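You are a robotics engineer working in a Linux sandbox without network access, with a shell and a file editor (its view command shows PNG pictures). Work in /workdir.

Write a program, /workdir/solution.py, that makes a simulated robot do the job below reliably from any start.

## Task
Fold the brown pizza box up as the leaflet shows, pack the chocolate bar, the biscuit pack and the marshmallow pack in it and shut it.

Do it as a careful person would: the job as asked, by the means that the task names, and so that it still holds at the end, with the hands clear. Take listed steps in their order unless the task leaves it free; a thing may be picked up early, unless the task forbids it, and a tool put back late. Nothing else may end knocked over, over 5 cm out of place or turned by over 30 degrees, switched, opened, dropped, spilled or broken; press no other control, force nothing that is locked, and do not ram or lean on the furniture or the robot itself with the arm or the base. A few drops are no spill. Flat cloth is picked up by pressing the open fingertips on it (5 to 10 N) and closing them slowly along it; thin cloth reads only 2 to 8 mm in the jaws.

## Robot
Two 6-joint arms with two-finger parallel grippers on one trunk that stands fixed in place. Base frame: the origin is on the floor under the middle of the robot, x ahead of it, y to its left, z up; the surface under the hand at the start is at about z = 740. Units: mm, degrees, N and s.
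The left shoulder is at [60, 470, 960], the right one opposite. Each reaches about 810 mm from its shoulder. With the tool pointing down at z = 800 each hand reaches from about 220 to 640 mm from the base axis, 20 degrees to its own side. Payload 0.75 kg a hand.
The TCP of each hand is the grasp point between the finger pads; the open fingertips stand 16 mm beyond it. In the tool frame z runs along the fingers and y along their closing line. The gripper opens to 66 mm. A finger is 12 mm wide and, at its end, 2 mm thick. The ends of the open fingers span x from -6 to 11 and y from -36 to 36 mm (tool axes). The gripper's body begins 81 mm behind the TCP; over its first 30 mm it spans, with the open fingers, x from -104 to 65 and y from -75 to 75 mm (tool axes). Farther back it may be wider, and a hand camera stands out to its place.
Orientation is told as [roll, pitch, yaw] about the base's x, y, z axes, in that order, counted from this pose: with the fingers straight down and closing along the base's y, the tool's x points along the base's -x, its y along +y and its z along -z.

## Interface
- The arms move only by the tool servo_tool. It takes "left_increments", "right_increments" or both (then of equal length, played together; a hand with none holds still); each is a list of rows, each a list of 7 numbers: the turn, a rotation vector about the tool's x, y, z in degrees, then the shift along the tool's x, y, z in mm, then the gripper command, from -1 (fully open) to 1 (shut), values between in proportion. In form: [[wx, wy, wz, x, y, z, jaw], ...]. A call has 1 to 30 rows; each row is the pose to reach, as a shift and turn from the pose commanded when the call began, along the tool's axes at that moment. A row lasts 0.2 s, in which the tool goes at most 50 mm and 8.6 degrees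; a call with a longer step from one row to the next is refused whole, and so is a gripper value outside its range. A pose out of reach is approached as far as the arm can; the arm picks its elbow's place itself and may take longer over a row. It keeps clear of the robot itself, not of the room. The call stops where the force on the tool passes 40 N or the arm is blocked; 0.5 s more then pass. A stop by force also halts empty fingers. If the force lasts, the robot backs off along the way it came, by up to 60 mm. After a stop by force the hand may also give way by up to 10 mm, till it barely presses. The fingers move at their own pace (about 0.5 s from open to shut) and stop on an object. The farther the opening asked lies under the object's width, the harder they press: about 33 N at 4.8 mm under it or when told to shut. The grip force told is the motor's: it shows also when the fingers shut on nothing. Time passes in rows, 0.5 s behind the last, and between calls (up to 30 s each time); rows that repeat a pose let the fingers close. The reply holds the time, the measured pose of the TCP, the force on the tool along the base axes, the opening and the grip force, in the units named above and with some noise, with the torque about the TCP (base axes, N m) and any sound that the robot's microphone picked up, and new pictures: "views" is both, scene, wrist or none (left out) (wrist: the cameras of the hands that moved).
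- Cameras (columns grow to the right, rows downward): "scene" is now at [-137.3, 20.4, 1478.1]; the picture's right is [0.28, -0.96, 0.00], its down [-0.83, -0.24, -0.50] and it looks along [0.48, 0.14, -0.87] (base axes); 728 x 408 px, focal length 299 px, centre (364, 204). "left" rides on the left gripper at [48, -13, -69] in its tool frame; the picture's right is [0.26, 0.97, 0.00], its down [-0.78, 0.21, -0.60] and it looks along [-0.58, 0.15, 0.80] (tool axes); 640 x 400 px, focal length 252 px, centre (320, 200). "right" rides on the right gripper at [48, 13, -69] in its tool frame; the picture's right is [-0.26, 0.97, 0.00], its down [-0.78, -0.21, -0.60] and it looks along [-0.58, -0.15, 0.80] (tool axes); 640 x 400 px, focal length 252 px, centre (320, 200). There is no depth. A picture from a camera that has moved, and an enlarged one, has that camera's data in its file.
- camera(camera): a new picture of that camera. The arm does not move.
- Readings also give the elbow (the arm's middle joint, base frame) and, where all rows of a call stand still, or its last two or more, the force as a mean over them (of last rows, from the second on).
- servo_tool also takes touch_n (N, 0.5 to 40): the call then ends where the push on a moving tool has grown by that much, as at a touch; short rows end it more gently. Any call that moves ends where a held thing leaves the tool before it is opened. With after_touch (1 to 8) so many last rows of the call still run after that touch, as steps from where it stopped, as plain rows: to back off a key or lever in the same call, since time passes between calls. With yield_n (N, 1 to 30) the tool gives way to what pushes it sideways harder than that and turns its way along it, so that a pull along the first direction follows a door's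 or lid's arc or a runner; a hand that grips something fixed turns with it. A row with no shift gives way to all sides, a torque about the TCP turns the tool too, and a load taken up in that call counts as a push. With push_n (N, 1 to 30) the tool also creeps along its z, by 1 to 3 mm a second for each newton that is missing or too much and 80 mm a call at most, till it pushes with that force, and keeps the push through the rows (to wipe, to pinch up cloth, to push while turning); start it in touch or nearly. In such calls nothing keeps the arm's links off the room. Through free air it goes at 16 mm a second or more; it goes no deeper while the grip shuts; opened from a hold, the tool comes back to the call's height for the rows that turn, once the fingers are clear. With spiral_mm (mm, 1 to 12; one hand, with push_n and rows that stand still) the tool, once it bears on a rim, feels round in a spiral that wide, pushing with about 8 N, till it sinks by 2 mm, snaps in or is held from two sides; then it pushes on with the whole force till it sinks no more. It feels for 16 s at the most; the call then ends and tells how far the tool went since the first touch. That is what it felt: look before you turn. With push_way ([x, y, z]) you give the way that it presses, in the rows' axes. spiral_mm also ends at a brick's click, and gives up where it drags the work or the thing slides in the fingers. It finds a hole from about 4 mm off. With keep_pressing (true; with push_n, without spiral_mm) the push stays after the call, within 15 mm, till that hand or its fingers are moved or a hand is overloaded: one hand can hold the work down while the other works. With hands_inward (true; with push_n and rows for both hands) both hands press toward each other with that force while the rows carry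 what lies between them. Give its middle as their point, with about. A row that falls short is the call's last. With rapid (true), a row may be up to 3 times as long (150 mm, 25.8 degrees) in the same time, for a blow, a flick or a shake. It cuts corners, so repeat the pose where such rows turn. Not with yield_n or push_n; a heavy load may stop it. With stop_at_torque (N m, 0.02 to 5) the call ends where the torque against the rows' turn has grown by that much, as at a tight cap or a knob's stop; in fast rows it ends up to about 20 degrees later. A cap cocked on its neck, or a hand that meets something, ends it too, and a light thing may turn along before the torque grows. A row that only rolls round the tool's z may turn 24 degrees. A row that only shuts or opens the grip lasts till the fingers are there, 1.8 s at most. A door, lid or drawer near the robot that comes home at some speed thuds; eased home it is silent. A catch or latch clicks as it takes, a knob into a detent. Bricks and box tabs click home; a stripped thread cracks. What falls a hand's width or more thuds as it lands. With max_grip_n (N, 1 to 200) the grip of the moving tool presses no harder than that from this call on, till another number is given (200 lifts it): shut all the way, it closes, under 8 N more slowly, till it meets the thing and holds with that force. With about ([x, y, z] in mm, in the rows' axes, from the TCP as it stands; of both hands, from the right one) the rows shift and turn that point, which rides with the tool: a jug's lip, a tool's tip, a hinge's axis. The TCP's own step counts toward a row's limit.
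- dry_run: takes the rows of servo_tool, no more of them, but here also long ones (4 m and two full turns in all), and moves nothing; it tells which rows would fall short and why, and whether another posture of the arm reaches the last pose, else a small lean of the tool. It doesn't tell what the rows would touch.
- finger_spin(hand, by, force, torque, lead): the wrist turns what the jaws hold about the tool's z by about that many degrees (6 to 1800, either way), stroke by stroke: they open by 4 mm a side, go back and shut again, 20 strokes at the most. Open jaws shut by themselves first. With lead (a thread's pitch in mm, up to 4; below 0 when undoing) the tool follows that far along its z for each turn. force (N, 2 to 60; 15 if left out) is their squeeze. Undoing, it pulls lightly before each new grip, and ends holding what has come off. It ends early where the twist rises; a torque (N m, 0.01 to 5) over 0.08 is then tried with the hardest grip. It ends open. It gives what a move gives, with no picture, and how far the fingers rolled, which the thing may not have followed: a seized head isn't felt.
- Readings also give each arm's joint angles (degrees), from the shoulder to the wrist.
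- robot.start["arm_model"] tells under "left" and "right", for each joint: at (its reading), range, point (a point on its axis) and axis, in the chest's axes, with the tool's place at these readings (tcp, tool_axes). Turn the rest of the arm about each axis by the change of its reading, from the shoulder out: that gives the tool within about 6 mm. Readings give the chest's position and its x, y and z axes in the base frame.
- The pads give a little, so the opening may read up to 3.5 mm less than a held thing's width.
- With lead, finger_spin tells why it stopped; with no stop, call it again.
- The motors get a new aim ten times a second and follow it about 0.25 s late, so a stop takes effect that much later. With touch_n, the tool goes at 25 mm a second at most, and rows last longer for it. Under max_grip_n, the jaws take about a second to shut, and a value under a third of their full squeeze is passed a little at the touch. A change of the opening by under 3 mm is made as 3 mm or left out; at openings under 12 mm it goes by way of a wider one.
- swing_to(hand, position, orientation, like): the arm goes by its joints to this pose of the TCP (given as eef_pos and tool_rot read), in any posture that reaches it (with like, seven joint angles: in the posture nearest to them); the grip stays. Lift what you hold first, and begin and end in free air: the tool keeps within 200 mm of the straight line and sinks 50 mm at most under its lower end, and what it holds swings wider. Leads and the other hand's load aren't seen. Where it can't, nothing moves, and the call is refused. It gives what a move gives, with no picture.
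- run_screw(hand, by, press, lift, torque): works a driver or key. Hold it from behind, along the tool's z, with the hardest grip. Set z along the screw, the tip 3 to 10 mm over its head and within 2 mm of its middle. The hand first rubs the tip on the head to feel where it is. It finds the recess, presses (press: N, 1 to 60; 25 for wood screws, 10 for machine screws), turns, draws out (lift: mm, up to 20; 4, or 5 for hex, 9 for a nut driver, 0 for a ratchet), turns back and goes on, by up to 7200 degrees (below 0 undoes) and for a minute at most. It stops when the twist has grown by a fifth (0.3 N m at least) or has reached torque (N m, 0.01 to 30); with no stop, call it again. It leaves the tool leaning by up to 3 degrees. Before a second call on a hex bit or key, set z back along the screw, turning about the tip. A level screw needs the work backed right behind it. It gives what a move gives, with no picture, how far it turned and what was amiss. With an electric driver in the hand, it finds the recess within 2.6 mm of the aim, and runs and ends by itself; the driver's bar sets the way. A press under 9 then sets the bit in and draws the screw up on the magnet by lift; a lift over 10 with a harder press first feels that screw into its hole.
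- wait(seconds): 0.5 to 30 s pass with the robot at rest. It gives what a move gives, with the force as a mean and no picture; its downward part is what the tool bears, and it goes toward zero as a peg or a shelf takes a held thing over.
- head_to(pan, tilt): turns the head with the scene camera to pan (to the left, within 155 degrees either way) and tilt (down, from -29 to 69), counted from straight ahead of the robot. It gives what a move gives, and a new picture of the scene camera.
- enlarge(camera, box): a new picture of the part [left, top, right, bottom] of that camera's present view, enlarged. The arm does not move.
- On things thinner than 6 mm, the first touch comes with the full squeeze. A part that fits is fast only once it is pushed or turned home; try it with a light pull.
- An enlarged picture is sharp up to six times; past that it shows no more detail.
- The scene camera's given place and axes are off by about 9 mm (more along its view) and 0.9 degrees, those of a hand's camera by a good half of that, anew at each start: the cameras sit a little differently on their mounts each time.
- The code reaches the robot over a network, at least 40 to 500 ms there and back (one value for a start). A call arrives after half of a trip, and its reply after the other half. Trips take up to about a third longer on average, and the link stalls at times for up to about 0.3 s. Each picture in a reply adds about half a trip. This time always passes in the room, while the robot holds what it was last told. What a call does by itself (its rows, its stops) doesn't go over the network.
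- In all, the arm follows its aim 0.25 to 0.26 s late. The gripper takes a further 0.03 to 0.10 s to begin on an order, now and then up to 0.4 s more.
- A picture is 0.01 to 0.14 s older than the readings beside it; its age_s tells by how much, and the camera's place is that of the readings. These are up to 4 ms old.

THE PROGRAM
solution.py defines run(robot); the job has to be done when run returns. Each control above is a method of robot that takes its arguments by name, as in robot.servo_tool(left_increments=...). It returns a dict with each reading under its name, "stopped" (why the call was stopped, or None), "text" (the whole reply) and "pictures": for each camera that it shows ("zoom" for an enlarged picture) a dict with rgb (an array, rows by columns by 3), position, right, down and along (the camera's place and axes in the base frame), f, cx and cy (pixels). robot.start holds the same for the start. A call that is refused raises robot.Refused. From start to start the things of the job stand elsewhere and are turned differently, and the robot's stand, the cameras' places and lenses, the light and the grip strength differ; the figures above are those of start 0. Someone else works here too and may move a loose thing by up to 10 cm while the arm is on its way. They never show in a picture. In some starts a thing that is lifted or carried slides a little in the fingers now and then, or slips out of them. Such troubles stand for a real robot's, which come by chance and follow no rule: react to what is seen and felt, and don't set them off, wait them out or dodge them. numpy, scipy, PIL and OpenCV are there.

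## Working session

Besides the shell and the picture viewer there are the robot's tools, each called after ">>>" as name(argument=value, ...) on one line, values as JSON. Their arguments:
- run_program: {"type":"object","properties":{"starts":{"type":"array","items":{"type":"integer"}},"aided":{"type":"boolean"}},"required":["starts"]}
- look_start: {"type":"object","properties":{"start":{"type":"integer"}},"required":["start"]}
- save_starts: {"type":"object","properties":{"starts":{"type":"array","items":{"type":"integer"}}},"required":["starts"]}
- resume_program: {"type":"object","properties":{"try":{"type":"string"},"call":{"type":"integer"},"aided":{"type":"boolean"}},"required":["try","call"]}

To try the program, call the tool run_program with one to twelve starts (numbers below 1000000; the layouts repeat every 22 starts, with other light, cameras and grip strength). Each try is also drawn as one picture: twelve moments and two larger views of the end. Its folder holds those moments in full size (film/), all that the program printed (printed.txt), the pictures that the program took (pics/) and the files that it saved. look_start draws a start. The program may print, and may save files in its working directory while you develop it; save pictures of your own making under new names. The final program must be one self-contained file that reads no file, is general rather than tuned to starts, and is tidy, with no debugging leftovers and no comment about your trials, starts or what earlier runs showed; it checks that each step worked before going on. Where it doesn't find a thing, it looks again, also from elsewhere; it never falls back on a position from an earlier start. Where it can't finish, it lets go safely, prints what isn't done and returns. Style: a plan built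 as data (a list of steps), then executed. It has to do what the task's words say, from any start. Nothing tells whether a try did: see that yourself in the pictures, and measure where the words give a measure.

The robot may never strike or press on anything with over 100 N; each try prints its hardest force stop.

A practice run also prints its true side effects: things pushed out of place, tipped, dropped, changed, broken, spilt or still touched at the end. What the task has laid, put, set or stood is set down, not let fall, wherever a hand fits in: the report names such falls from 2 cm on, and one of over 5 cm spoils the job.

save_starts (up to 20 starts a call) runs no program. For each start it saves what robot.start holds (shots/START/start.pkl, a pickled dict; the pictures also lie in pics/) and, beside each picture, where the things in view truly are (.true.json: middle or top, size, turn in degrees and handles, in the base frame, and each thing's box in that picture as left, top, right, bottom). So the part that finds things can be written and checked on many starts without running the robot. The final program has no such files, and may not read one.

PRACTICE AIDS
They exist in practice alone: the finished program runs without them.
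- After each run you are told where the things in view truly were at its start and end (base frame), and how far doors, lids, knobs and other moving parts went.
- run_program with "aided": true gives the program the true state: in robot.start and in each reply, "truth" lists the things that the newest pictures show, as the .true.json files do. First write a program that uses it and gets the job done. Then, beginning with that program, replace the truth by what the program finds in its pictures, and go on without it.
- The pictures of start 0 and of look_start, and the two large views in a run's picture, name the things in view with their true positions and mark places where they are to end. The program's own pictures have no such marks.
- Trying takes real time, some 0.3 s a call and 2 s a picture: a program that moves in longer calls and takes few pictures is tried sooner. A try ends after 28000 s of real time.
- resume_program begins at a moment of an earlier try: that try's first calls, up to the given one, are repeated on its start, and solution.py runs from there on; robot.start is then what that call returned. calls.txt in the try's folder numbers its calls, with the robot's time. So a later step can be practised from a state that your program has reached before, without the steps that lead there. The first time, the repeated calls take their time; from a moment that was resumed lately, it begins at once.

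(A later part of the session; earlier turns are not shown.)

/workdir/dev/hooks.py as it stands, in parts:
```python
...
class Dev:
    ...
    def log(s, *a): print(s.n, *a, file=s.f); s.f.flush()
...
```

>>> run_program(starts=[44,51,59,63,68,79], aided=true)

```text
start 44: the program ran to its end; ended at 1251 s after 549 calls; force stops 0; side effects: none; picture: runs/072_start44/film.png
truly, at the start (base frame, mm): brown pizza box middle [374.0, -32.0, 741.0], turned 157.0 degrees; chocolate bar middle [315.0, 269.0, 748.0], turned -56.0 degrees; brown pizza box inside top [373.0, -34.0, 743.0], turned 157.0 degrees; biscuit pack middle [423.0, 298.0, 751.0], turned -69.0 degrees; marshmallow pack middle [528.0, 349.0, 751.0], turned 77.0 degrees; brown pizza box right side middle [266.0, 13.0, 741.0], turned to -0.0 degrees (shut 90.0, open 0.0); brown pizza box back wall middle [326.0, -145.0, 741.0], turned to -0.0 degrees (shut 90.0, open 0.0); brown pizza box left side middle [482.0, -78.0, 741.0], turned to 0.0 degrees (shut 90.0, open 0.0); brown pizza box front wall middle [422.0, 80.0, 741.0], turned to -0.0 degrees (shut 90.0, open 0.0); brown pizza box right back ear middle [219.0, -99.0, 741.0], turned to 0.0 degrees (shut 90.0, open 0.0); brown pizza box left back ear middle [434.0, -190.0, 741.0], turned to 0.0 degrees (shut 90.0, open 0.0); brown pizza box wall top middle [433.0, 107.0, 741.0], turned to 0.0 degrees (shut 90.0, open 0.0); brown pizza box right front ear middle [314.0, 126.0, 741.0], turned to -0.0 degrees (shut 90.0, open 0.0); brown pizza box left front ear middle [529.0, 35.0, 741.0], turned to -0.0 degrees (shut 90.0, open 0.0); brown pizza box inner wall middle [444.0, 133.0, 741.0], turned to 0.0 degrees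 (shut 90.0, open 0.0); brown pizza box lid middle [281.0, -253.0, 741.0], turned to -0.0 degrees (shut 90.0, open 0.0)
truly, at the end (base frame, mm): brown pizza box middle [421.0, -40.0, 741.0], turned 179.0 degrees; brown pizza box inside top [421.0, -41.0, 743.0], turned 179.0 degrees; brown pizza box wall top middle [422.0, 54.0, 793.0], turned to 84.1 degrees (shut 90.0, open 0.0); brown pizza box back wall middle [419.0, -137.0, 767.0], turned to 87.7 degrees (shut 90.0, open 0.0); brown pizza box front wall middle [422.0, 57.0, 767.0], turned to 89.5 degrees (shut 90.0, open 0.0); brown pizza box inner wall middle [422.0, 50.0, 768.0], turned to 95.0 degrees (shut 90.0, open 0.0); brown pizza box lid flap middle [422.0, 46.0, 766.0], turned to 85.8 degrees (shut 90.0, open 0.0)
truly, parts that move: brown pizza box right side turns from 90 (shut) to 0 (open) degrees: -0 at the start, -0 to 162.1 on the way, 89.6 at the end; brown pizza box back wall turns from 90 (shut) to 0 (open) degrees: -0 at the start, -1.3 to 90.5 on the way, 87.7 at the end; brown pizza box left side turns from 90 (shut) to 0 (open) degrees: 0 at the start, 0 to 161.9 on the way, 90 at the end; brown pizza box front wall turns from 90 (shut) to 0 (open) degrees: -0 at the start, -0.1 to 90.6 on the way, 89.5 at the end; brown pizza box right back ear turns from 90 (shut) to 0 (open) degrees: 0 at the start, -77.7 to 152.1 on the way, 89.5 at the end; brown pizza box left back ear turns from 90 (shut) to 0 (open) degrees: 0 at the start, -78.4 to 154.7 on the way, 89.5 at the end; brown pizza box wall top turns from 90 (shut) to 0 (open) degrees: 0 at the start, 0 to 85.4 on the way, 84.1 at the end; brown pizza box right front ear turns from 90 (shut) to 0 (open) degrees: -0 at the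 start, -77.3 to 148.7 on the way, 89.6 at the end
shut the lid and tuck its flap in: the lid does not stay shut

start 51: the program ran to its end; ended at 1442 s after 648 calls; force stops 0; side effects: none; picture: runs/072_start51/film.png
truly, at the start (base frame, mm): brown pizza box middle [466.0, -68.0, 741.0], turned -179.0 degrees; chocolate bar middle [562.0, 355.0, 748.0], turned 2.0 degrees; brown pizza box inside top [466.0, -70.0, 743.0], turned -179.0 degrees; biscuit pack middle [369.0, 295.0, 751.0], turned -180.0 degrees; marshmallow pack middle [568.0, 227.0, 751.0], turned -14.0 degrees; brown pizza box right side middle [349.0, -70.0, 741.0], turned to 0.0 degrees (shut 90.0, open 0.0); brown pizza box right front ear middle [347.0, 52.0, 741.0], turned to -0.0 degrees (shut 90.0, open 0.0); brown pizza box front wall middle [464.0, 54.0, 741.0], turned to -0.0 degrees (shut 90.0, open 0.0); brown pizza box right back ear middle [352.0, -192.0, 741.0], turned to 0.0 degrees (shut 90.0, open 0.0); brown pizza box wall top middle [464.0, 83.0, 741.0], turned to -0.0 degrees (shut 90.0, open 0.0); brown pizza box back wall middle [469.0, -190.0, 741.0], turned to -0.0 degrees (shut 90.0, open 0.0); brown pizza box inner wall middle [463.0, 112.0, 741.0], turned to 0.0 degrees (shut 90.0, open 0.0); brown pizza box left side middle [584.0, -66.0, 741.0], turned to 0.0 degrees (shut 90.0, open 0.0); brown pizza box left front ear middle [581.0, 57.0, 741.0], turned to -0.0 degrees (shut 90.0, open 0.0); brown pizza box right lid wing middle [364.0, -313.0, 741.0], turned to 0.0 degrees (shut 90.0, open 0.0); brown pizza box left back ear middle [586.0, -188.0, 741.0], turned to 0.0 degrees (shut 90.0, open 0.0)
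truly, at the end (base frame, mm): brown pizza box middle [429.0, -36.0, 741.0], turned 180.0 degrees; brown pizza box right back ear middle [366.0, -129.0, 767.0], turned to 89.5 degrees (shut 90.0, open 0.0); brown pizza box wall top middle [429.0, 58.0, 793.0], turned to 88.7 degrees (shut 90.0, open 0.0); brown pizza box back wall middle [429.0, -133.0, 767.0], turned to 87.6 degrees (shut 90.0, open 0.0); brown pizza box front wall middle [429.0, 61.0, 767.0], turned to 89.4 degrees (shut 90.0, open 0.0); brown pizza box inner wall middle [429.0, 54.0, 768.0], turned to 90.5 degrees (shut 90.0, open 0.0); brown pizza box lid flap middle [429.0, 50.0, 770.0], turned to 87.0 degrees (shut 90.0, open 0.0)
truly, parts that move: brown pizza box right side turns from 90 (shut) to 0 (open) degrees: 0 at the start, 0 to 162 on the way, 89.1 at the end; brown pizza box right front ear turns from 90 (shut) to 0 (open) degrees: -0 at the start, -77.1 to 150.9 on the way, 89.6 at the end; brown pizza box front wall turns from 90 (shut) to 0 (open) degrees: -0 at the start, -0.1 to 90.6 on the way, 89.4 at the end; brown pizza box right back ear turns from 90 (shut) to 0 (open) degrees: 0 at the start, -77.5 to 150.5 on the way, 89.5 at the end; brown pizza box wall top turns from 90 (shut) to 0 (open) degrees: -0 at the start, -1.1 to 90.2 on the way, 88.7 at the end; brown pizza box back wall turns from 90 (shut) to 0 (open) degrees: -0 at the start, -0.8 to 90.5 on the way, 87.6 at the end; brown pizza box inner wall turns from 90 (shut) to 0 (open) degrees: 0 at the start, -0.1 to 122 on the way, 90.5 at the end; brown pizza box left side turns from 90 (shut) to 0 (open) degrees: 0 at the start, 0 to 162.4 on the way, 89.3 at the end
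stand the left side up: the left side could not be lifted
roll the inner wall over and lock its tabs: a move ended early: left hand out of reach, approached as far as the arm can: row 1 (row 1: the arm would meet the other arm; short by 4.0 mm and 0.0 degrees)
roll the inner wall over and lock its tabs: a move ended early: right hand out of reach, approached as far as the arm can: row 2 (row 2: the arm would meet the other arm; short by 9.0 mm and 3.0 degrees)

start 59: the program ran to its end; ended at 1720 s after 712 calls; force stops 0; side effects: none; picture: runs/072_start59/film.png
truly, at the start (base frame, mm): brown pizza box middle [450.0, -85.0, 741.0], turned -165.0 degrees; chocolate bar middle [369.0, 263.0, 748.0], turned 92.0 degrees; brown pizza box inside top [451.0, -86.0, 743.0], turned -165.0 degrees; biscuit pack middle [543.0, 278.0, 751.0], turned -107.0 degrees; marshmallow pack middle [685.0, 266.0, 751.0], turned 78.0 degrees; brown pizza box right front ear middle [306.0, 4.0, 741.0], turned to -0.0 degrees (shut 90.0, open 0.0); brown pizza box right side middle [337.0, -114.0, 741.0], turned to -0.0 degrees (shut 90.0, open 0.0); brown pizza box front wall middle [419.0, 34.0, 741.0], turned to -0.0 degrees (shut 90.0, open 0.0); brown pizza box wall top middle [412.0, 61.0, 741.0], turned to -0.0 degrees (shut 90.0, open 0.0); brown pizza box inner wall middle [405.0, 89.0, 741.0], turned to 0.0 degrees (shut 90.0, open 0.0); brown pizza box right back ear middle [368.0, -232.0, 741.0], turned to 0.0 degrees (shut 90.0, open 0.0); brown pizza box back wall middle [481.0, -203.0, 741.0], turned to -0.0 degrees (shut 90.0, open 0.0); brown pizza box left front ear middle [532.0, 63.0, 741.0], turned to -0.0 degrees (shut 90.0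, open 0.0); brown pizza box left side middle [564.0, -55.0, 741.0], turned to 0.0 degrees (shut 90.0, open 0.0); brown pizza box right lid wing middle [408.0, -347.0, 741.0], turned to 0.0 degrees (shut 90.0, open 0.0); brown pizza box left back ear middle [594.0, -173.0, 741.0], turned to 0.0 degrees (shut 90.0, open 0.0)
truly, at the end (base frame, mm): brown pizza box middle [421.0, -43.0, 741.0], turned 180.0 degrees; brown pizza box inside top [421.0, -44.0, 743.0], turned 180.0 degrees; brown pizza box back wall middle [421.0, -140.0, 767.0], turned to 87.6 degrees (shut 90.0, open 0.0); brown pizza box wall top middle [421.0, 51.0, 793.0], turned to 87.0 degrees (shut 90.0, open 0.0); brown pizza box front wall middle [421.0, 54.0, 767.0], turned to 89.4 degrees (shut 90.0, open 0.0); brown pizza box inner wall middle [421.0, 47.0, 768.0], turned to 92.2 degrees (shut 90.0, open 0.0); brown pizza box lid flap middle [421.0, 42.0, 769.0], turned to 86.6 degrees (shut 90.0, open 0.0)
truly, parts that move: brown pizza box right front ear turns from 90 (shut) to 0 (open) degrees: -0 at the start, -67.9 to 148 on the way, 89.6 at the end; brown pizza box right side turns from 90 (shut) to 0 (open) degrees: -0 at the start, -0 to 159.3 on the way, 89 at the end; brown pizza box front wall turns from 90 (shut) to 0 (open) degrees: -0 at the start, -0.1 to 90.6 on the way, 89.4 at the end; brown pizza box wall top turns from 90 (shut) to 0 (open) degrees: -0 at the start, -0 to 88.3 on the way, 87 at the end; brown pizza box inner wall turns from 90 (shut) to 0 (open) degrees: 0 at the start, -0.1 to 124.1 on the way, 92.2 at the end; brown pizza box right back ear turns from 90 (shut) to 0 (open) degrees: 0 at the start, -68.3 to 152.4 on the way, 89.5 at the end;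 brown pizza box back wall turns from 90 (shut) to 0 (open) degrees: -0 at the start, -2.2 to 90.5 on the way, 87.6 at the end; brown pizza box left front ear turns from 90 (shut) to 0 (open) degrees: -0 at the start, -69.8 to 156.2 on the way, 89.6 at the end
stand the left side up: the left side could not be lifted

start 63: the program ran to its end; ended at 1405 s after 594 calls; force stops 0; side effects: none; picture: runs/072_start63/film.png
truly, at the start (base frame, mm): brown pizza box middle [412.0, -27.0, 741.0], turned 146.0 degrees; chocolate bar middle [323.0, 265.0, 748.0], turned 82.0 degrees; brown pizza box inside top [411.0, -28.0, 743.0], turned 146.0 degrees; biscuit pack middle [432.0, 344.0, 751.0], turned -48.0 degrees; marshmallow pack middle [598.0, 239.0, 751.0], turned 146.0 degrees; brown pizza box right front ear middle [383.0, 140.0, 741.0], turned to -0.0 degrees (shut 90.0, open 0.0); brown pizza box inner wall middle [512.0, 123.0, 741.0], turned to 0.0 degrees (shut 90.0, open 0.0); brown pizza box right back ear middle [247.0, -63.0, 741.0], turned to 0.0 degrees (shut 90.0, open 0.0); brown pizza box right side middle [315.0, 39.0, 741.0], turned to -0.0 degrees (shut 90.0, open 0.0); brown pizza box wall top middle [496.0, 99.0, 741.0], turned to -0.0 degrees (shut 90.0, open 0.0); brown pizza box back wall middle [344.0, -128.0, 741.0], turned to -0.0 degrees (shut 90.0, open 0.0); brown pizza box front wall middle [480.0, 75.0, 741.0], turned to -0.0 degrees (shut 90.0, open 0.0); brown pizza box right lid wing middle [188.0, -169.0, 741.0], turned to 0.0 degrees (shut 90.0, open 0.0); brown pizza box lid middle [279.0, -225.0, 741.0], turned to -0.0 degrees (shut 90.0, open 0.0); brown pizza box left back ear middle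 [441.0, -193.0, 741.0], turned to 0.0 degrees (shut 90.0, open 0.0); brown pizza box left side middle [509.0, -92.0, 741.0], turned to 0.0 degrees (shut 90.0, open 0.0)
truly, at the end (base frame, mm): brown pizza box middle [418.0, -46.0, 741.0], turned -178.0 degrees; brown pizza box right back ear middle [358.0, -142.0, 767.0], turned to 89.6 degrees (shut 90.0, open 0.0); brown pizza box back wall middle [421.0, -144.0, 767.0], turned to 87.5 degrees (shut 90.0, open 0.0); brown pizza box wall top middle [415.0, 47.0, 793.0], turned to 84.9 degrees (shut 90.0, open 0.0); brown pizza box front wall middle [415.0, 51.0, 767.0], turned to 89.5 degrees (shut 90.0, open 0.0); brown pizza box inner wall middle [416.0, 43.0, 768.0], turned to 94.3 degrees (shut 90.0, open 0.0); brown pizza box lid flap middle [416.0, 39.0, 771.0], turned to 87.2 degrees (shut 90.0, open 0.0); brown pizza box right lid wing middle [334.0, -52.0, 772.0], turned to 96.7 degrees (shut 90.0, open 0.0); brown pizza box lid middle [419.0, -53.0, 792.0], turned to 92.5 degrees (shut 90.0, open 0.0)
truly, parts that move: brown pizza box right front ear turns from 90 (shut) to 0 (open) degrees: -0 at the start, -38.3 to 150.4 on the way, 89.6 at the end; brown pizza box inner wall turns from 90 (shut) to 0 (open) degrees: 0 at the start, 0 to 122.7 on the way, 94.3 at the end; brown pizza box right back ear turns from 90 (shut) to 0 (open) degrees: 0 at the start, -38.8 to 152.3 on the way, 89.6 at the end; brown pizza box right side turns from 90 (shut) to 0 (open) degrees: -0 at the start, -0 to 150.8 on the way, 88.9 at the end; brown pizza box wall top turns from 90 (shut) to 0 (open) degrees: -0 at the start, -0.4 to 86.4 on the way, 84.9 at the end; brown pizza box back wall turns from 90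 (shut) to 0 (open) degrees: -0 at the start, -2.5 to 90.5 on the way, 87.5 at the end; brown pizza box front wall turns from 90 (shut) to 0 (open) degrees: -0 at the start, -0.1 to 90.6 on the way, 89.5 at the end; brown pizza box right lid wing turns from 90 (shut) to 0 (open) degrees: 0 at the start, 0 to 164.3 on the way, 96.7 at the end
stand the right side up: the right side has slipped from the fingers
stand the left side up: the left side has slipped from the fingers
stand the left side up: the left side does not stay upright

start 68: the program ran to its end; ended at 1321 s after 513 calls; force stops 0; side effects: none; picture: runs/072_start68/film.png
truly, at the start (base frame, mm): brown pizza box middle [416.0, -28.0, 741.0], turned 167.0 degrees; chocolate bar middle [250.0, 296.0, 748.0], turned -74.0 degrees; brown pizza box inside top [416.0, -29.0, 743.0], turned 167.0 degrees; biscuit pack middle [335.0, 285.0, 751.0], turned -102.0 degrees; marshmallow pack middle [497.0, 266.0, 751.0], turned -69.0 degrees; brown pizza box right side middle [302.0, -2.0, 741.0], turned to -0.0 degrees (shut 90.0, open 0.0); brown pizza box right back ear middle [275.0, -121.0, 741.0], turned to 0.0 degrees (shut 90.0, open 0.0); brown pizza box back wall middle [389.0, -147.0, 741.0], turned to -0.0 degrees (shut 90.0, open 0.0); brown pizza box right front ear middle [329.0, 118.0, 741.0], turned to -0.0 degrees (shut 90.0, open 0.0); brown pizza box front wall middle [443.0, 92.0, 741.0], turned to -0.0 degrees (shut 90.0, open 0.0); brown pizza box left side middle [531.0, -53.0, 741.0], turned to 0.0 degrees (shut 90.0, open 0.0); brown pizza box wall top middle [450.0, 120.0, 741.0], turned to 0.0 degrees (shut 90.0, open 0.0); brown pizza box left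 back ear middle [504.0, -172.0, 741.0], turned to 0.0 degrees (shut 90.0, open 0.0); brown pizza box inner wall middle [456.0, 148.0, 741.0], turned to 0.0 degrees (shut 90.0, open 0.0); brown pizza box right lid wing middle [258.0, -241.0, 741.0], turned to 0.0 degrees (shut 90.0, open 0.0); brown pizza box lid middle [364.0, -261.0, 741.0], turned to -0.0 degrees (shut 90.0, open 0.0)
truly, at the end (base frame, mm): brown pizza box middle [409.0, -42.0, 741.0], turned -178.0 degrees; brown pizza box right back ear middle [349.0, -137.0, 767.0], turned to 89.4 degrees (shut 90.0, open 0.0); brown pizza box back wall middle [412.0, -140.0, 767.0], turned to 87.6 degrees (shut 90.0, open 0.0); brown pizza box wall top middle [407.0, 51.0, 793.0], turned to 85.2 degrees (shut 90.0, open 0.0); brown pizza box front wall middle [407.0, 55.0, 767.0], turned to 89.5 degrees (shut 90.0, open 0.0); brown pizza box inner wall middle [407.0, 48.0, 768.0], turned to 94.0 degrees (shut 90.0, open 0.0); brown pizza box lid flap middle [407.0, 43.0, 770.0], turned to 86.9 degrees (shut 90.0, open 0.0)
truly, parts that move: brown pizza box right side turns from 90 (shut) to 0 (open) degrees: -0 at the start, -0 to 161.4 on the way, 89.4 at the end; brown pizza box right back ear turns from 90 (shut) to 0 (open) degrees: 0 at the start, -75.5 to 152.5 on the way, 89.4 at the end; brown pizza box back wall turns from 90 (shut) to 0 (open) degrees: -0 at the start, -2.2 to 90.5 on the way, 87.6 at the end; brown pizza box right front ear turns from 90 (shut) to 0 (open) degrees: -0 at the start, -75.1 to 149.5 on the way, 89.6 at the end; brown pizza box front wall turns from 90 (shut) to 0 (open) degrees: -0 at the start, -0.1 to 90.6 on the way, 89.5 at the end; brown pizza box left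 side turns from 90 (shut) to 0 (open) degrees: 0 at the start, 0 to 144.5 on the way, 89.3 at the end; brown pizza box wall top turns from 90 (shut) to 0 (open) degrees: 0 at the start, -0.7 to 86.1 on the way, 85.2 at the end; brown pizza box left back ear turns from 90 (shut) to 0 (open) degrees: 0 at the start, -19.2 to 153.2 on the way, 89.6 at the end
stand the left side up: the left side has slipped from the fingers

start 79: the program ran to its end; ended at 703 s after 285 calls; force stops 0; side effects: none; picture: runs/072_start79/film.png
truly, at the start (base frame, mm): brown pizza box middle [470.0, -28.0, 741.0], turned -162.0 degrees; chocolate bar middle [381.0, 236.0, 748.0], turned -177.0 degrees; brown pizza box inside top [471.0, -30.0, 743.0], turned -162.0 degrees; biscuit pack middle [485.0, 260.0, 751.0], turned -92.0 degrees; marshmallow pack middle [606.0, 256.0, 751.0], turned -36.0 degrees; brown pizza box right side middle [359.0, -64.0, 741.0], turned to 0.0 degrees (shut 90.0, open 0.0); brown pizza box right front ear middle [321.0, 53.0, 741.0], turned to -0.0 degrees (shut 90.0, open 0.0); brown pizza box inner wall middle [415.0, 143.0, 741.0], turned to 0.0 degrees (shut 90.0, open 0.0); brown pizza box wall top middle [424.0, 116.0, 741.0], turned to 0.0 degrees (shut 90.0, open 0.0); brown pizza box front wall middle [433.0, 88.0, 741.0], turned to -0.0 degrees (shut 90.0, open 0.0); brown pizza box right back ear middle [396.0, -180.0, 741.0], turned to 0.0 degrees (shut 90.0, open 0.0); brown pizza box back wall middle [508.0, -144.0, 741.0], turned to -0.0 degrees (shut 90.0, open 0.0); brown pizza box left front ear middle [544.0, 125.0, 741.0], turned to -0.0 degrees (shut 90.0, open 0.0); brown pizza box left side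 middle [582.0, 8.0, 741.0], turned to 0.0 degrees (shut 90.0, open 0.0); brown pizza box left back ear middle [619.0, -108.0, 741.0], turned to 0.0 degrees (shut 90.0, open 0.0); brown pizza box right lid wing middle [443.0, -292.0, 741.0], turned to 0.0 degrees (shut 90.0, open 0.0)
truly, at the end (base frame, mm): brown pizza box middle [424.0, -31.0, 742.0], turned -179.0 degrees; chocolate bar middle [381.0, 236.0, 748.0], turned -177.0 degrees; brown pizza box inside top [424.0, -32.0, 743.0], turned -179.0 degrees; biscuit pack middle [485.0, 260.0, 751.0], turned -92.0 degrees; marshmallow pack middle [606.0, 256.0, 751.0], turned -36.0 degrees; brown pizza box right lid wing middle [323.0, -276.0, 742.0], turned to 0.1 degrees (shut 90.0, open 0.0); brown pizza box lid flap middle [432.0, -382.0, 742.0], turned to 0.0 degrees (shut 90.0, open 0.0); brown pizza box lid middle [430.0, -270.0, 741.0], turned to 0.0 degrees (shut 90.0, open 0.0); brown pizza box right back ear middle [363.0, -128.0, 767.0], turned to 83.6 degrees (shut 90.0, open 0.0); brown pizza box wall top middle [422.0, 63.0, 792.0], turned to 92.0 degrees (shut 90.0, open 0.0); brown pizza box left lid wing middle [537.0, -271.0, 742.0], turned to 0.1 degrees (shut 90.0, open 0.0); brown pizza box front wall middle [422.0, 66.0, 767.0], turned to 89.5 degrees (shut 90.0, open 0.0); brown pizza box back wall middle [427.0, -153.0, 742.0], turned to -0.0 degrees (shut 90.0, open 0.0); brown pizza box inner wall middle [422.0, 59.0, 767.0], turned to 87.2 degrees (shut 90.0, open 0.0); brown pizza box left back ear middle [489.0, -125.0, 767.0], turned to 85.0 degrees (shut 90.0, open 0.0)
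truly, parts that move: brown pizza box right side turns from 90 (shut) to 0 (open) degrees: 0 at the start, 0 to 162.3 on the way, 90.2 at the end; brown pizza box right front ear turns from 90 (shut) to 0 (open) degrees: -0 at the start, -77.9 to 147.8 on the way, 89.6 at the end; brown pizza box inner wall turns from 90 (shut) to 0 (open) degrees: 0 at the start, 0 to 122.1 on the way, 87.2 at the end; brown pizza box wall top turns from 90 (shut) to 0 (open) degrees: 0 at the start, -1.2 to 94 on the way, 92 at the end; brown pizza box front wall turns from 90 (shut) to 0 (open) degrees: -0 at the start, -0.1 to 90.6 on the way, 89.5 at the end; brown pizza box right back ear turns from 90 (shut) to 0 (open) degrees: 0 at the start, -78.3 to 152.7 on the way, 83.6 at the end; brown pizza box back wall turns from 90 (shut) to 0 (open) degrees: -0 at the start, -2.1 to 1 on the way, -0 at the end; brown pizza box left front ear turns from 90 (shut) to 0 (open) degrees: -0 at the start, -78.8 to 154.7 on the way, 89.6 at the end
roll the inner wall over and lock its tabs: a move ended early: right hand out of reach, approached as far as the arm can: row 7 (row 7: the arm would meet the other arm; short by 5.0 mm and 0.0 degrees)
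roll the inner wall over and lock its tabs: a move ended early: right hand out of reach, approached as far as the arm can: row 10 (row 10: the arm would meet the other arm; short by 15.0 mm and 0.0 degrees)
roll the inner wall over and lock its tabs: a move ended early: right hand out of reach, approached as far as the arm can: row 9 (row 9: the arm would meet the other arm; short by 20.0 mm and 0.0 degrees)
```

View /workdir/runs/072_start63/film.png

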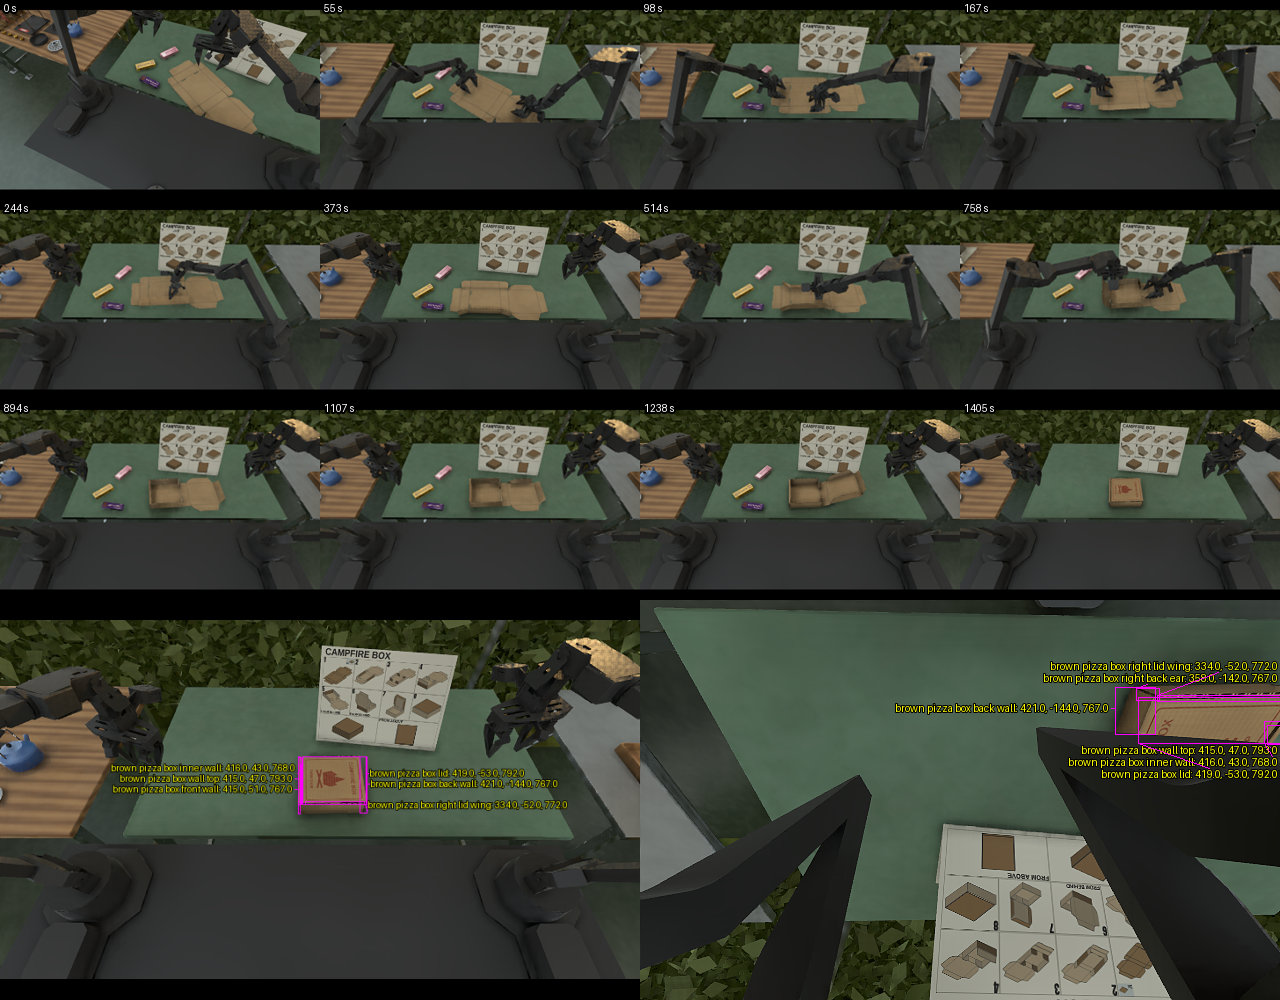

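```bash
cd /workdir; cp -r src tmp/src_v4; for s in 51 63; do sed -n '/== 2 /,/== 4 /p' runs/072_start$s/log.txt | grep -E "seat|begun|rolled|pinched|bent 130|TROUB|held|dragged box" | sed 's/  */ /g; s/\[ /[/g' | cut -c1-110; echo; done
```

```text
26 dragged box [422.3 -44.7 181.3] 0.98 [424.0, -46.0, 742.0] 181.0 0 
41 seat -0.7 -46 r [148 43 -2] [82 40 0] F [-3 -4 20] w 66.1 g 0.2 rs 0.0
43 begun r [143 43 5] [83 40 0] F [4 4 31] w 60.9 g 8.6 rs 9.0
44 rolled r [116 42 26] [84 42 1] F [-2 0 17] w 40.9 g 0.0 rs 0.0
47 pinched r [90 36 41] [90 36 41] F [4 4 0] w 0.0 g 20.8 rs 0.0
56 seat -1.0 -42 r [149 39 -2] [83 37 0] F [-4 -5 20] w 66.1 g 1.1 rs 0.0
58 begun r [143 40 5] [85 38 0] F [4 4 30] w 58.4 g 10.2 rs 9.1
59 rolled r [132 40 31] [93 38 1] F [9 9 26] w 49.3 g 9.8 rs 42.3
62 pinched r [94 35 41] [91 35 41] F [5 5 1] w 2.1 g 26.5 rs 87.9
66 bent 130 r [66 37 30] [65 37 29] F [7 5 5] w 1.8 g 26.5 rs 130.1
79 held r [52 35 11] [46 35 6] F [0 -1 22] w 8.0 g 7.5 rs 162.0
101 seat -0.8 -33 r [-81 59 -2] [-146 59 -3] F [-8 -2 20] w 65.5 g 0.0 ls 0.3
103 begun r [-81 60 -1] [-140 61 4] F [-12 -7 14] w 58.8 g 9.5 ls 8.1
104 rolled r [-83 60 1] [-117 60 27] F [2 2 15] w 42.7 g 0.1 ls 0.1
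107 pinched r [-92 57 39] [-92 57 39] F [-8 -3 -3] w 0.0 g 20.3 ls 0.1
118 seat -0.8 -32 r [-79 58 -1] [-144 59 -3] F [-1 -1 22] w 64.8 g 0.0 ls 0.1
120 begun r [-79 60 -1] [-140 61 4] F [-10 -5 16] w 60.5 g 10.3 ls 7.5
121 rolled r [-82 60 1] [-115 60 26] F [6 4 17] w 41.6 g 0.1 ls 0.0
124 pinched r [-91 56 39] [-91 56 39] F [-8 -3 -3] w 0.0 g 21.8 ls 0.0
136 seat -0.3 -38 r [-81 59 -1] [-145 61 -3] F [-13 -8 19] w 64.8 g 0.1 ls 0.0
138 begun r [-81 61 -1] [-140 63 4] F [-13 -7 15] w 59.5 g 9.6 ls 8.2
139 rolled r [-82 61 1] [-118 61 27] F [3 2 16] w 44.1 g 0.1 ls 1.4
142 pinched r [-92 56 38] [-92 56 38] F [-7 -4 -3] w 0.0 g 20.8 ls 1.4
153 seat -0.8 -35 r [-78 59 -1] [-143 59 -3] F [-6 -4 21] w 65.5 g 0.0 ls 1.4
155 begun r [-79 62 -1] [-139 63 4] F [-11 -6 13] w 59.8 g 10.6 ls 9.1
156 rolled r [-85 65 1] [-118 65 26] F [-2 0 10] w 41.3 g 0.1 ls 3.0
159 pinched r [-91 56 37] [-91 56 37] F [-6 -3 -3] w 0.0 g 19.6 ls 2.9
172 seat 0.2 -32 r [-78 58 -1] [-144 59 -3] F [-4 -2 21] w 65.5 g 0.0 ls 3.0
174 begun r [-78 59 -1] [-140 61 5] F [-10 -6 14] w 61.9 g 10.6 ls 12.1
175 rolled r [-89 67 1] [-122 67 25] F [-3 -1 10] w 40.9 g 0.1 ls 8.6
178 pinched r [-91 58 38] [-91 58 38] F [-7 -3 -4] w 0.0 g 21.4 ls 10.0
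179 TROUBLE perform stand_side stand take <run_path>.Failed: the left side could not be lifted
200 dragged box [418.4 -43.1 182.1] 0.98 [421.0, -43.0, 742.0] 182.0 0 rs 92~0/93 rfe -44~0/-42 rbe -44~0/-43 
217 seat 0.2 -34 r [-147 63 0] [-82 61 1] F [-5 -3 20] w 64.4 g 0.0 ls 10.0
219 begun r [-139 63 7] [-82 61 1] F [-12 -7 16] w 57.7 g 9.5 ls 17.8
220 rolled r [-124 66 32] [-87 65 3] F [-2 -1 12] w 47.2 g 10.6 ls 48.2
223 pinched r [-95 58 37] [-93 58 37] F [-9 -6 -2] w 2.1 g 27.2 ls 88.0
227 bent 130 r [-64 57 31] [-63 57 30] F [0 0 2] w 2.1 g 27.3 ls 127.6
242 held r [-49 59 12] [-42 59 6] F [-5 -4 23] w 9.4 g 10.0 ls 162.4

34 dragged box [422.9 -40.3 180.8] 0.93 [422.0, -43.0, 742.0] 180.0 0 
47 seat -2.3 -34 r [146 39 -1] [80 41 2] F [-1 -2 19] w 65.7 g 0.2 rs 0.0
49 begun r [142 40 6] [90 40 2] F [7 6 29] w 52.4 g 10.7 rs 7.0
50 rolled r [125 39 28] [93 39 3] F [7 5 16] w 40.7 g 0.0 rs 10.0
53 pinched r [113 33 38] [111 33 38] F [14 12 7] w 2.7 g 22.6 rs 49.7
54 STOP stopped in row 5 (right hand): the held thing left the tool; the commanded pose is now the measured on
57 bent 130 r [68 42 28] [68 42 28] F [6 4 1] w 0.0 g 17.0 rs 21.8
57 TROUBLE perform stand_side stand bend <run_path>.Failed: the right side has slipped from the fingers
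75 dragged box [422.4 -41. 182.1] 0.97 [421.0, -43.0, 742.0] 182.0 0 rs 22~0/22 lfe 0~0/1
89 seat -1.8 -38 r [81 39 2] [147 39 0] F [-5 -6 22] w 66.1 g 0.0 rs 21.8
91 begun r [89 40 2] [137 41 5] F [6 6 30] w 47.5 g 8.3 rs 29.4
92 rolled r [90 41 3] [125 42 30] F [3 4 20] w 44.5 g 6.1 rs 66.3
95 pinched r [95 35 39] [97 35 39] F [4 2 -1] w 2.3 g 23.4 rs 88.1
99 bent 130 r [66 39 25] [67 39 27] F [6 3 1] w 2.3 g 23.0 rs 127.5
108 held r [51 37 10] [57 37 15] F [3 2 22] w 8.0 g 8.8 rs 150.8
130 seat -0.8 -32 r [-81 60 0] [-146 62 -2] F [-8 -4 20] w 65.4 g 0.0 ls 0.6
132 begun r [-81 61 0] [-140 63 5] F [-14 -7 13] w 59.7 g 11.1 ls 8.9
133 rolled r [-84 61 2] [-119 62 29] F [2 0 15] w 44.1 g 0.1 ls 3.0
136 pinched r [-91 57 38] [-91 57 38] F [-8 -3 -3] w 0.0 g 15.6 ls 4.3
146 seat -1.3 -35 r [-79 59 0] [-145 60 -3] F [-4 -3 21] w 65.4 g 0.1 ls 4.3
148 begun r [-79 60 0] [-139 62 4] F [-13 -8 14] w 60.0 g 10.8 ls 12.1
149 rolled r [-88 66 3] [-125 66 31] F [-5 -1 12] w 46.7 g 6.1 ls 42.4
152 pinched r [-99 64 43] [-102 64 43] F [-9 -4 -1] w 2.7 g 23.0 ls 71.2
155 STOP stopped in row 4 (right hand): the held thing left the tool; the commanded pose is now the measured o
157 bent 130 r [-65 61 29] [-65 61 29] F [-1 -1 0] w 0.0 g 18.1 ls 36.1
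157 TROUBLE perform stand_side stand bend <run_path>.Failed: the left side has slipped from the fingers
177 dragged box [416.1 -44.9 182.4] 0.84 [417.0, -47.0, 742.0] 182.0 0 rim 0~0/1 rs 85~3/89 rfe -43~6/-18 rbe 
185 pinched r [-88 59 31] [-90 59 31] F [-11 -5 -8] w 1.9 g 23.5 ls 88.0
189 bent 130 r [-63 63 23] [-64 63 25] F [0 0 0] w 2.3 g 23.3 ls 126.2
198 held r [-52 64 13] [-56 64 16] F [-4 0 17] w 4.9 g 10.5 ls 140.7
205 TROUBLE perform stand_side stand <run_path>.Failed: the left side does not stay upright
215 pinched r [-93 57 37] [-91 57 37] F [-12 -8 -5] w 1.9 g 22.9 ls 90.1
219 bent 130 r [-65 59 31] [-64 59 30] F [-1 0 0] w 1.9 g 23.2 ls 127.9
234 held r [-50 61 13] [-42 62 6] F [-3 -3 24] w 10.3 g 10.0 ls 162.4
```

```bash
cd /workdir; cat > dev/pry.py <<'E'
import sys,glob,re
for d in sorted(glob.glob(f'/workdir/runs/{sys.argv[1]}*')):
    out=[]; last=None
    for l in open(d+'/log.txt'):
        w=l.split()
        if len(w)<3: continue
        if w[1] in('seat','begun','rolled','pinched'):
            name,a,g=w[-2],float(w[-1]),float(w[-3])
            if name!=last: out.append(f'\n  {name}:'); last=name
            out.append({'seat':'','begun':'' if g>2 else 'x','rolled':f'{a:.0f}'+('H' if g>2 else ''),'pinched':f'P{a:.0f}'}[w[1]])
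    print(d[-8:],re.sub(' +',' ',' '.join(out).replace('\n',' |')))
E
python3 dev/pry.py 072; for s in 44 51 79; do sed -n '/== 9 /,/== 10 /p' runs/072_start$s/log.txt | grep -E "over|shut|top|TROUB|TEXT|hold|exc" | sed 's/  */ /g; s/\[ /[/g' | cut -c1-150; echo; done
```

```text
_start44  | rs: 0 P0 40H P86 | ls: 2 P2 10 P10 50H P89 | inner: 35H P77 | flap: 44H P88 | lw: 3 P3 41H P81 | rw: 3 P2 45H P88 | lw: 102H 102H
_start51  | rs: 0 P0 42H P88 | ls: 0 P0 0 P0 1 P1 3 P3 9 P10 48H P88 | inner: 40H P75 | flap: 42H P88 | lw: 6 P7 46H P86 | rw: 0 P0 5 P7 50H P88 | lw: 88H
_start59  | rs: 0 P0 0 P0 0 P0 11 P11 56H P88 | ls: 0 P0 0 P0 0 P0 0 P0 0 P0 1 P1 1 P1 4 P4 42H P18 60H P88 | inner: 37H P74 | flap: 41H P89 | lw: 0 P0 2 P2 12 P17 59H P90 | rw: 48H P88 | lw: 89H
_start63  | rs: 10 P50 66H P88 | ls: 3 P4 42H P71 P88 P90 | inner: 40H P75 | flap: 41H P87 | lw: 0 P0 1 P1 5 P5 46H P88 | rw: 42H P86 | lw: 91H
_start68  | rs: 15 P85 | ls: 0 P0 1 P1 3 P3 42H P60 P88 | inner: 39H P76 | flap: 40H P87 | lw: 6 P8 48H P87 | rw: 42H P86 | lw: 88H
_start79  | rs: 45H P86 | ls: 13 P77 | inner: 6 P8 48H P71
264 == 9 roll the inner wall over and lock its tabs t 602.7
267 STOP stopped in row 30 (left hand): the held thing left the tool; the commanded pose is now the measured one
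268 over l [-56 -62 39] [-56 -97 15] F [-1 2 2] w 42.1 g 12.0 front 80.9 rim 6.5 inner 119.1 rfe 89.0 rs 88.0 lfe 89.0 ls 89.7
269 shut l [-55 -84 23] [-55 -95 23] F [3 -3 0] w 11.7 g 17.4 front 90.6 rim 44.2 inner 127.5 rfe 90.1 rs 88.0 lfe 90.1 ls 90.5
275 top r [64 -89 57] [64 -89 57] F [0 2 23] w 0.0 g 21.1 front 89.9 rim 69.8 inner 104.7
277 TEXT ['heard: click, click']
277 top r [64 -88 55] [64 -88 55] F [-1 -3 27] w 0.0 g 21.3 front 90.5 rim 85.4 inner 95.1

348 == 9 roll the inner wall over and lock its tabs t 748.9
351 over l [-55 -65 35] [-55 -99 11] F [-2 3 2] w 40.9 g 1.3 front 85.1 rim 11.0 inner 122.0 rfe 89.3 rs 88.5 lfe 89.3 ls 89.4
352 shut l [-54 -87 19] [-54 -96 19] F [3 -3 -1] w 8.4 g 18.9 front 90.6 rim 57.1 inner 122.0 rfe 90.0 rs 88.5 lfe 90.0 ls 90.2
358 top r [65 -91 56] [65 -91 56] F [-1 -1 23] w 0.0 g 21.8 front 90.5 rim 68.8 inner 108.6
360 TEXT ['heard: click, click']
360 top r [65 -90 54] [65 -90 54] F [-3 -4 26] w 0.0 g 21.3 front 90.6 rim 85.9 inner 94.4
362 TEXT ['left hand out of reach, approached as far as the arm can: row 1 (row 1: the arm would meet the other arm; short by 4.0 mm and 0.0 degrees)'
362 TROUBLE perform roll_inner lock_tabs move <run_path>.Stopped: a move ended early: left hand out of reach, approached as far as the arm can: row 1 
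362 exc l [-53 -86 16] [-53 -98 16] F [-2 2 0] w 12.2 g 0.1
362 exc r [64 -91 95] [64 -91 95] F [0 -1 -4] w 0.0 g 21.3
365 TEXT ['right hand out of reach, approached as far as the arm can: row 4 (row 4: the arm would meet the other arm; short by 19.0 mm and 3.0 degrees
367 TEXT ['right hand out of reach, approached as far as the arm can: row 2 (row 2: the arm would meet the other arm; short by 9.0 mm and 3.0 degrees)
367 TROUBLE perform roll_inner hold go_over move <run_path>.Stopped: a move ended early: right hand out of reach, approached as far as the arm can: ro
367 exc l [-48 -79 181] [-48 -107 181] F [-1 2 -2] w 28.3 g 0.0
367 exc r [24 -21 245] [78 -34 209] F [-2 -5 0] w 66.1 g 0.0
375 hold [0. -6.2 -7.9] r [37 127 -1] [-29 126 0] F [-6 -5 18] w 66.1 g 0.1
377 over l [-53 -68 28] [-52 -102 5] F [2 -1 1] w 40.9 g 0.1 front 89.5 rim 84.9 inner 94.3 rfe 89.6 rs 90.2 lfe 89.6 ls 90.2
378 shut l [-54 -87 16] [-54 -95 16] F [-1 2 0] w 8.4 g 21.6 front 89.6 rim 85.1 inner 95.4 rfe 89.6 rs 90.2 lfe 89.6 ls 90.2
384 top r [65 -89 54] [65 -89 54] F [-3 -5 22] w 0.0 g 20.1 front 90.5 rim 86.0 inner 94.4
386 top r [65 -89 54] [65 -89 54] F [-4 -7 31] w 0.0 g 20.9 front 90.5 rim 89.9 inner 90.6
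387 top r [65 -89 54] [65 -89 54] F [-4 -6 32] w 0.0 g 20.7 front 90.5 rim 90.1 inner 90.4
388 top r [65 -89 54] [65 -89 54] F [-3 -2 29] w 0.0 g 20.4 front 90.5 rim 90.2 inner 90.2

220 == 9 roll the inner wall over and lock its tabs t 501.9
223 over l [-56 -65 36] [-55 -99 13] F [-1 1 3] w 41.4 g 2.0 front 84.2 rim 11.3 inner 119.6 rfe 89.2 rs 87.2 lfe 89.3 ls 90.0
224 shut l [-53 -87 18] [-54 -95 18] F [3 -2 -1] w 8.1 g 32.1 front 90.6 rim 57.2 inner 122.1 rfe 90.0 rs 87.2 lfe 90.0 ls 90.4
230 top r [64 -91 57] [64 -91 57] F [0 -1 25] w 0.0 g 25.8 front 90.5 rim 68.9 inner 106.1
232 TEXT ['heard: click, click']
232 top r [65 -90 55] [65 -90 55] F [-2 -5 25] w 0.0 g 25.2 front 90.5 rim 85.9 inner 94.5
233 TEXT ['right hand out of reach, approached as far as the arm can: row 7 (row 7: the arm would meet the other arm; short by 5.0 mm and 0.0 degrees)
233 TROUBLE perform roll_inner lock_tabs move <run_path>.Stopped: a move ended early: right hand out of reach, approached as far as the arm can: row 7
233 exc l [-54 -86 17] [-54 -98 17] F [3 -4 0] w 12.3 g 0.0
233 exc r [63 -93 73] [63 -93 73] F [-1 -6 -2] w 0.0 g 25.4
242 hold [0. -6.2 -7.9] r [35 126 0] [-30 126 0] F [-5 -4 19] w 65.4 g 0.0
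244 over l [-50 -68 30] [-50 -102 7] F [-1 1 0] w 41.1 g 0.2 front 89.5 rim 84.9 inner 94.3 rfe 89.6 rs 90.2 lfe 89.6 ls 90.4
245 shut l [-49 -86 19] [-49 -95 19] F [5 -4 0] w 8.4 g 31.3 front 89.5 rim 85.4 inner 95.2 rfe 89.6 rs 90.2 lfe 89.6 ls 90.4
251 top r [64 -89 55] [64 -89 55] F [-1 -3 23] w 0.0 g 25.9 front 90.5 rim 86.0 inner 94.4
254 top r [64 -89 55] [64 -89 55] F [-2 -7 31] w 0.0 g 25.4 front 90.5 rim 93.8 inner 86.6
255 top r [64 -89 55] [64 -89 55] F [-2 -6 31] w 0.0 g 25.4 front 90.5 rim 93.9 inner 86.6
258 top r [64 -89 55] [64 -89 55] F [-2 -2 33] w 0.0 g 25.7 front 90.5 rim 94.0 inner 86.5
259 TEXT ['right hand out of reach, approached as far as the arm can: row 10 (row 10: the arm would meet the other arm; short by 15.0 mm and 0.0 degre
259 TROUBLE perform roll_inner lock_tabs move <run_path>.Stopped: a move ended early: right hand out of reach, approached as far as the arm can: row 1
259 exc l [-54 -89 17] [-54 -101 17] F [0 0 0] w 12.3 g 0.2
259 exc r [63 -90 79] [63 -90 79] F [0 -1 -3] w 0.0 g 26.1
268 hold [0. -6.2 -7.9] r [35 126 0] [-31 126 0] F [-5 -4 19] w 65.7 g 0.1
270 over l [-53 -68 28] [-52 -102 5] F [-1 0 0] w 41.1 g 0.1 front 89.5 rim 92.6 inner 86.6 rfe 89.6 rs 90.2 lfe 89.6 ls 90.4
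271 shut l [-51 -86 19] [-51 -95 19] F [6 -6 0] w 8.4 g 32.5 front 89.5 rim 93.2 inner 87.4 rfe 89.6 rs 90.2 lfe 89.6 ls 90.4
277 top r [65 -90 55] [65 -90 55] F [-2 -6 26] w 0.0 g 25.8 front 90.4 rim 93.0 inner 87.4
278 top r [65 -90 55] [65 -90 55] F [-2 -5 26] w 0.0 g 26.3 front 90.5 rim 93.1 inner 87.4
280 top r [65 -90 55] [65 -90 55] F [-2 -6 31] w 0.0 g 25.3 front 90.5 rim 93.2 inner 87.3
281 top r [65 -90 55] [65 -90 55] F [-2 -6 32] w 0.0 g 26.1 front 90.5 rim 93.3 inner 87.2
282 TEXT ['right hand out of reach, approached as far as the arm can: row 9 (row 9: the arm would meet the other arm; short by 20.0 mm and 0.0 degrees
282 TROUBLE perform roll_inner lock_tabs move <run_path>.Stopped: a move ended early: right hand out of reach, approached as far as the arm can: row 9
282 exc l [-55 -88 17] [-55 -100 17] F [3 -4 0] w 12.3 g 0.2
282 exc r [63 -91 75] [63 -91 75] F [0 -2 -3] w 0.0 g 26.0
```

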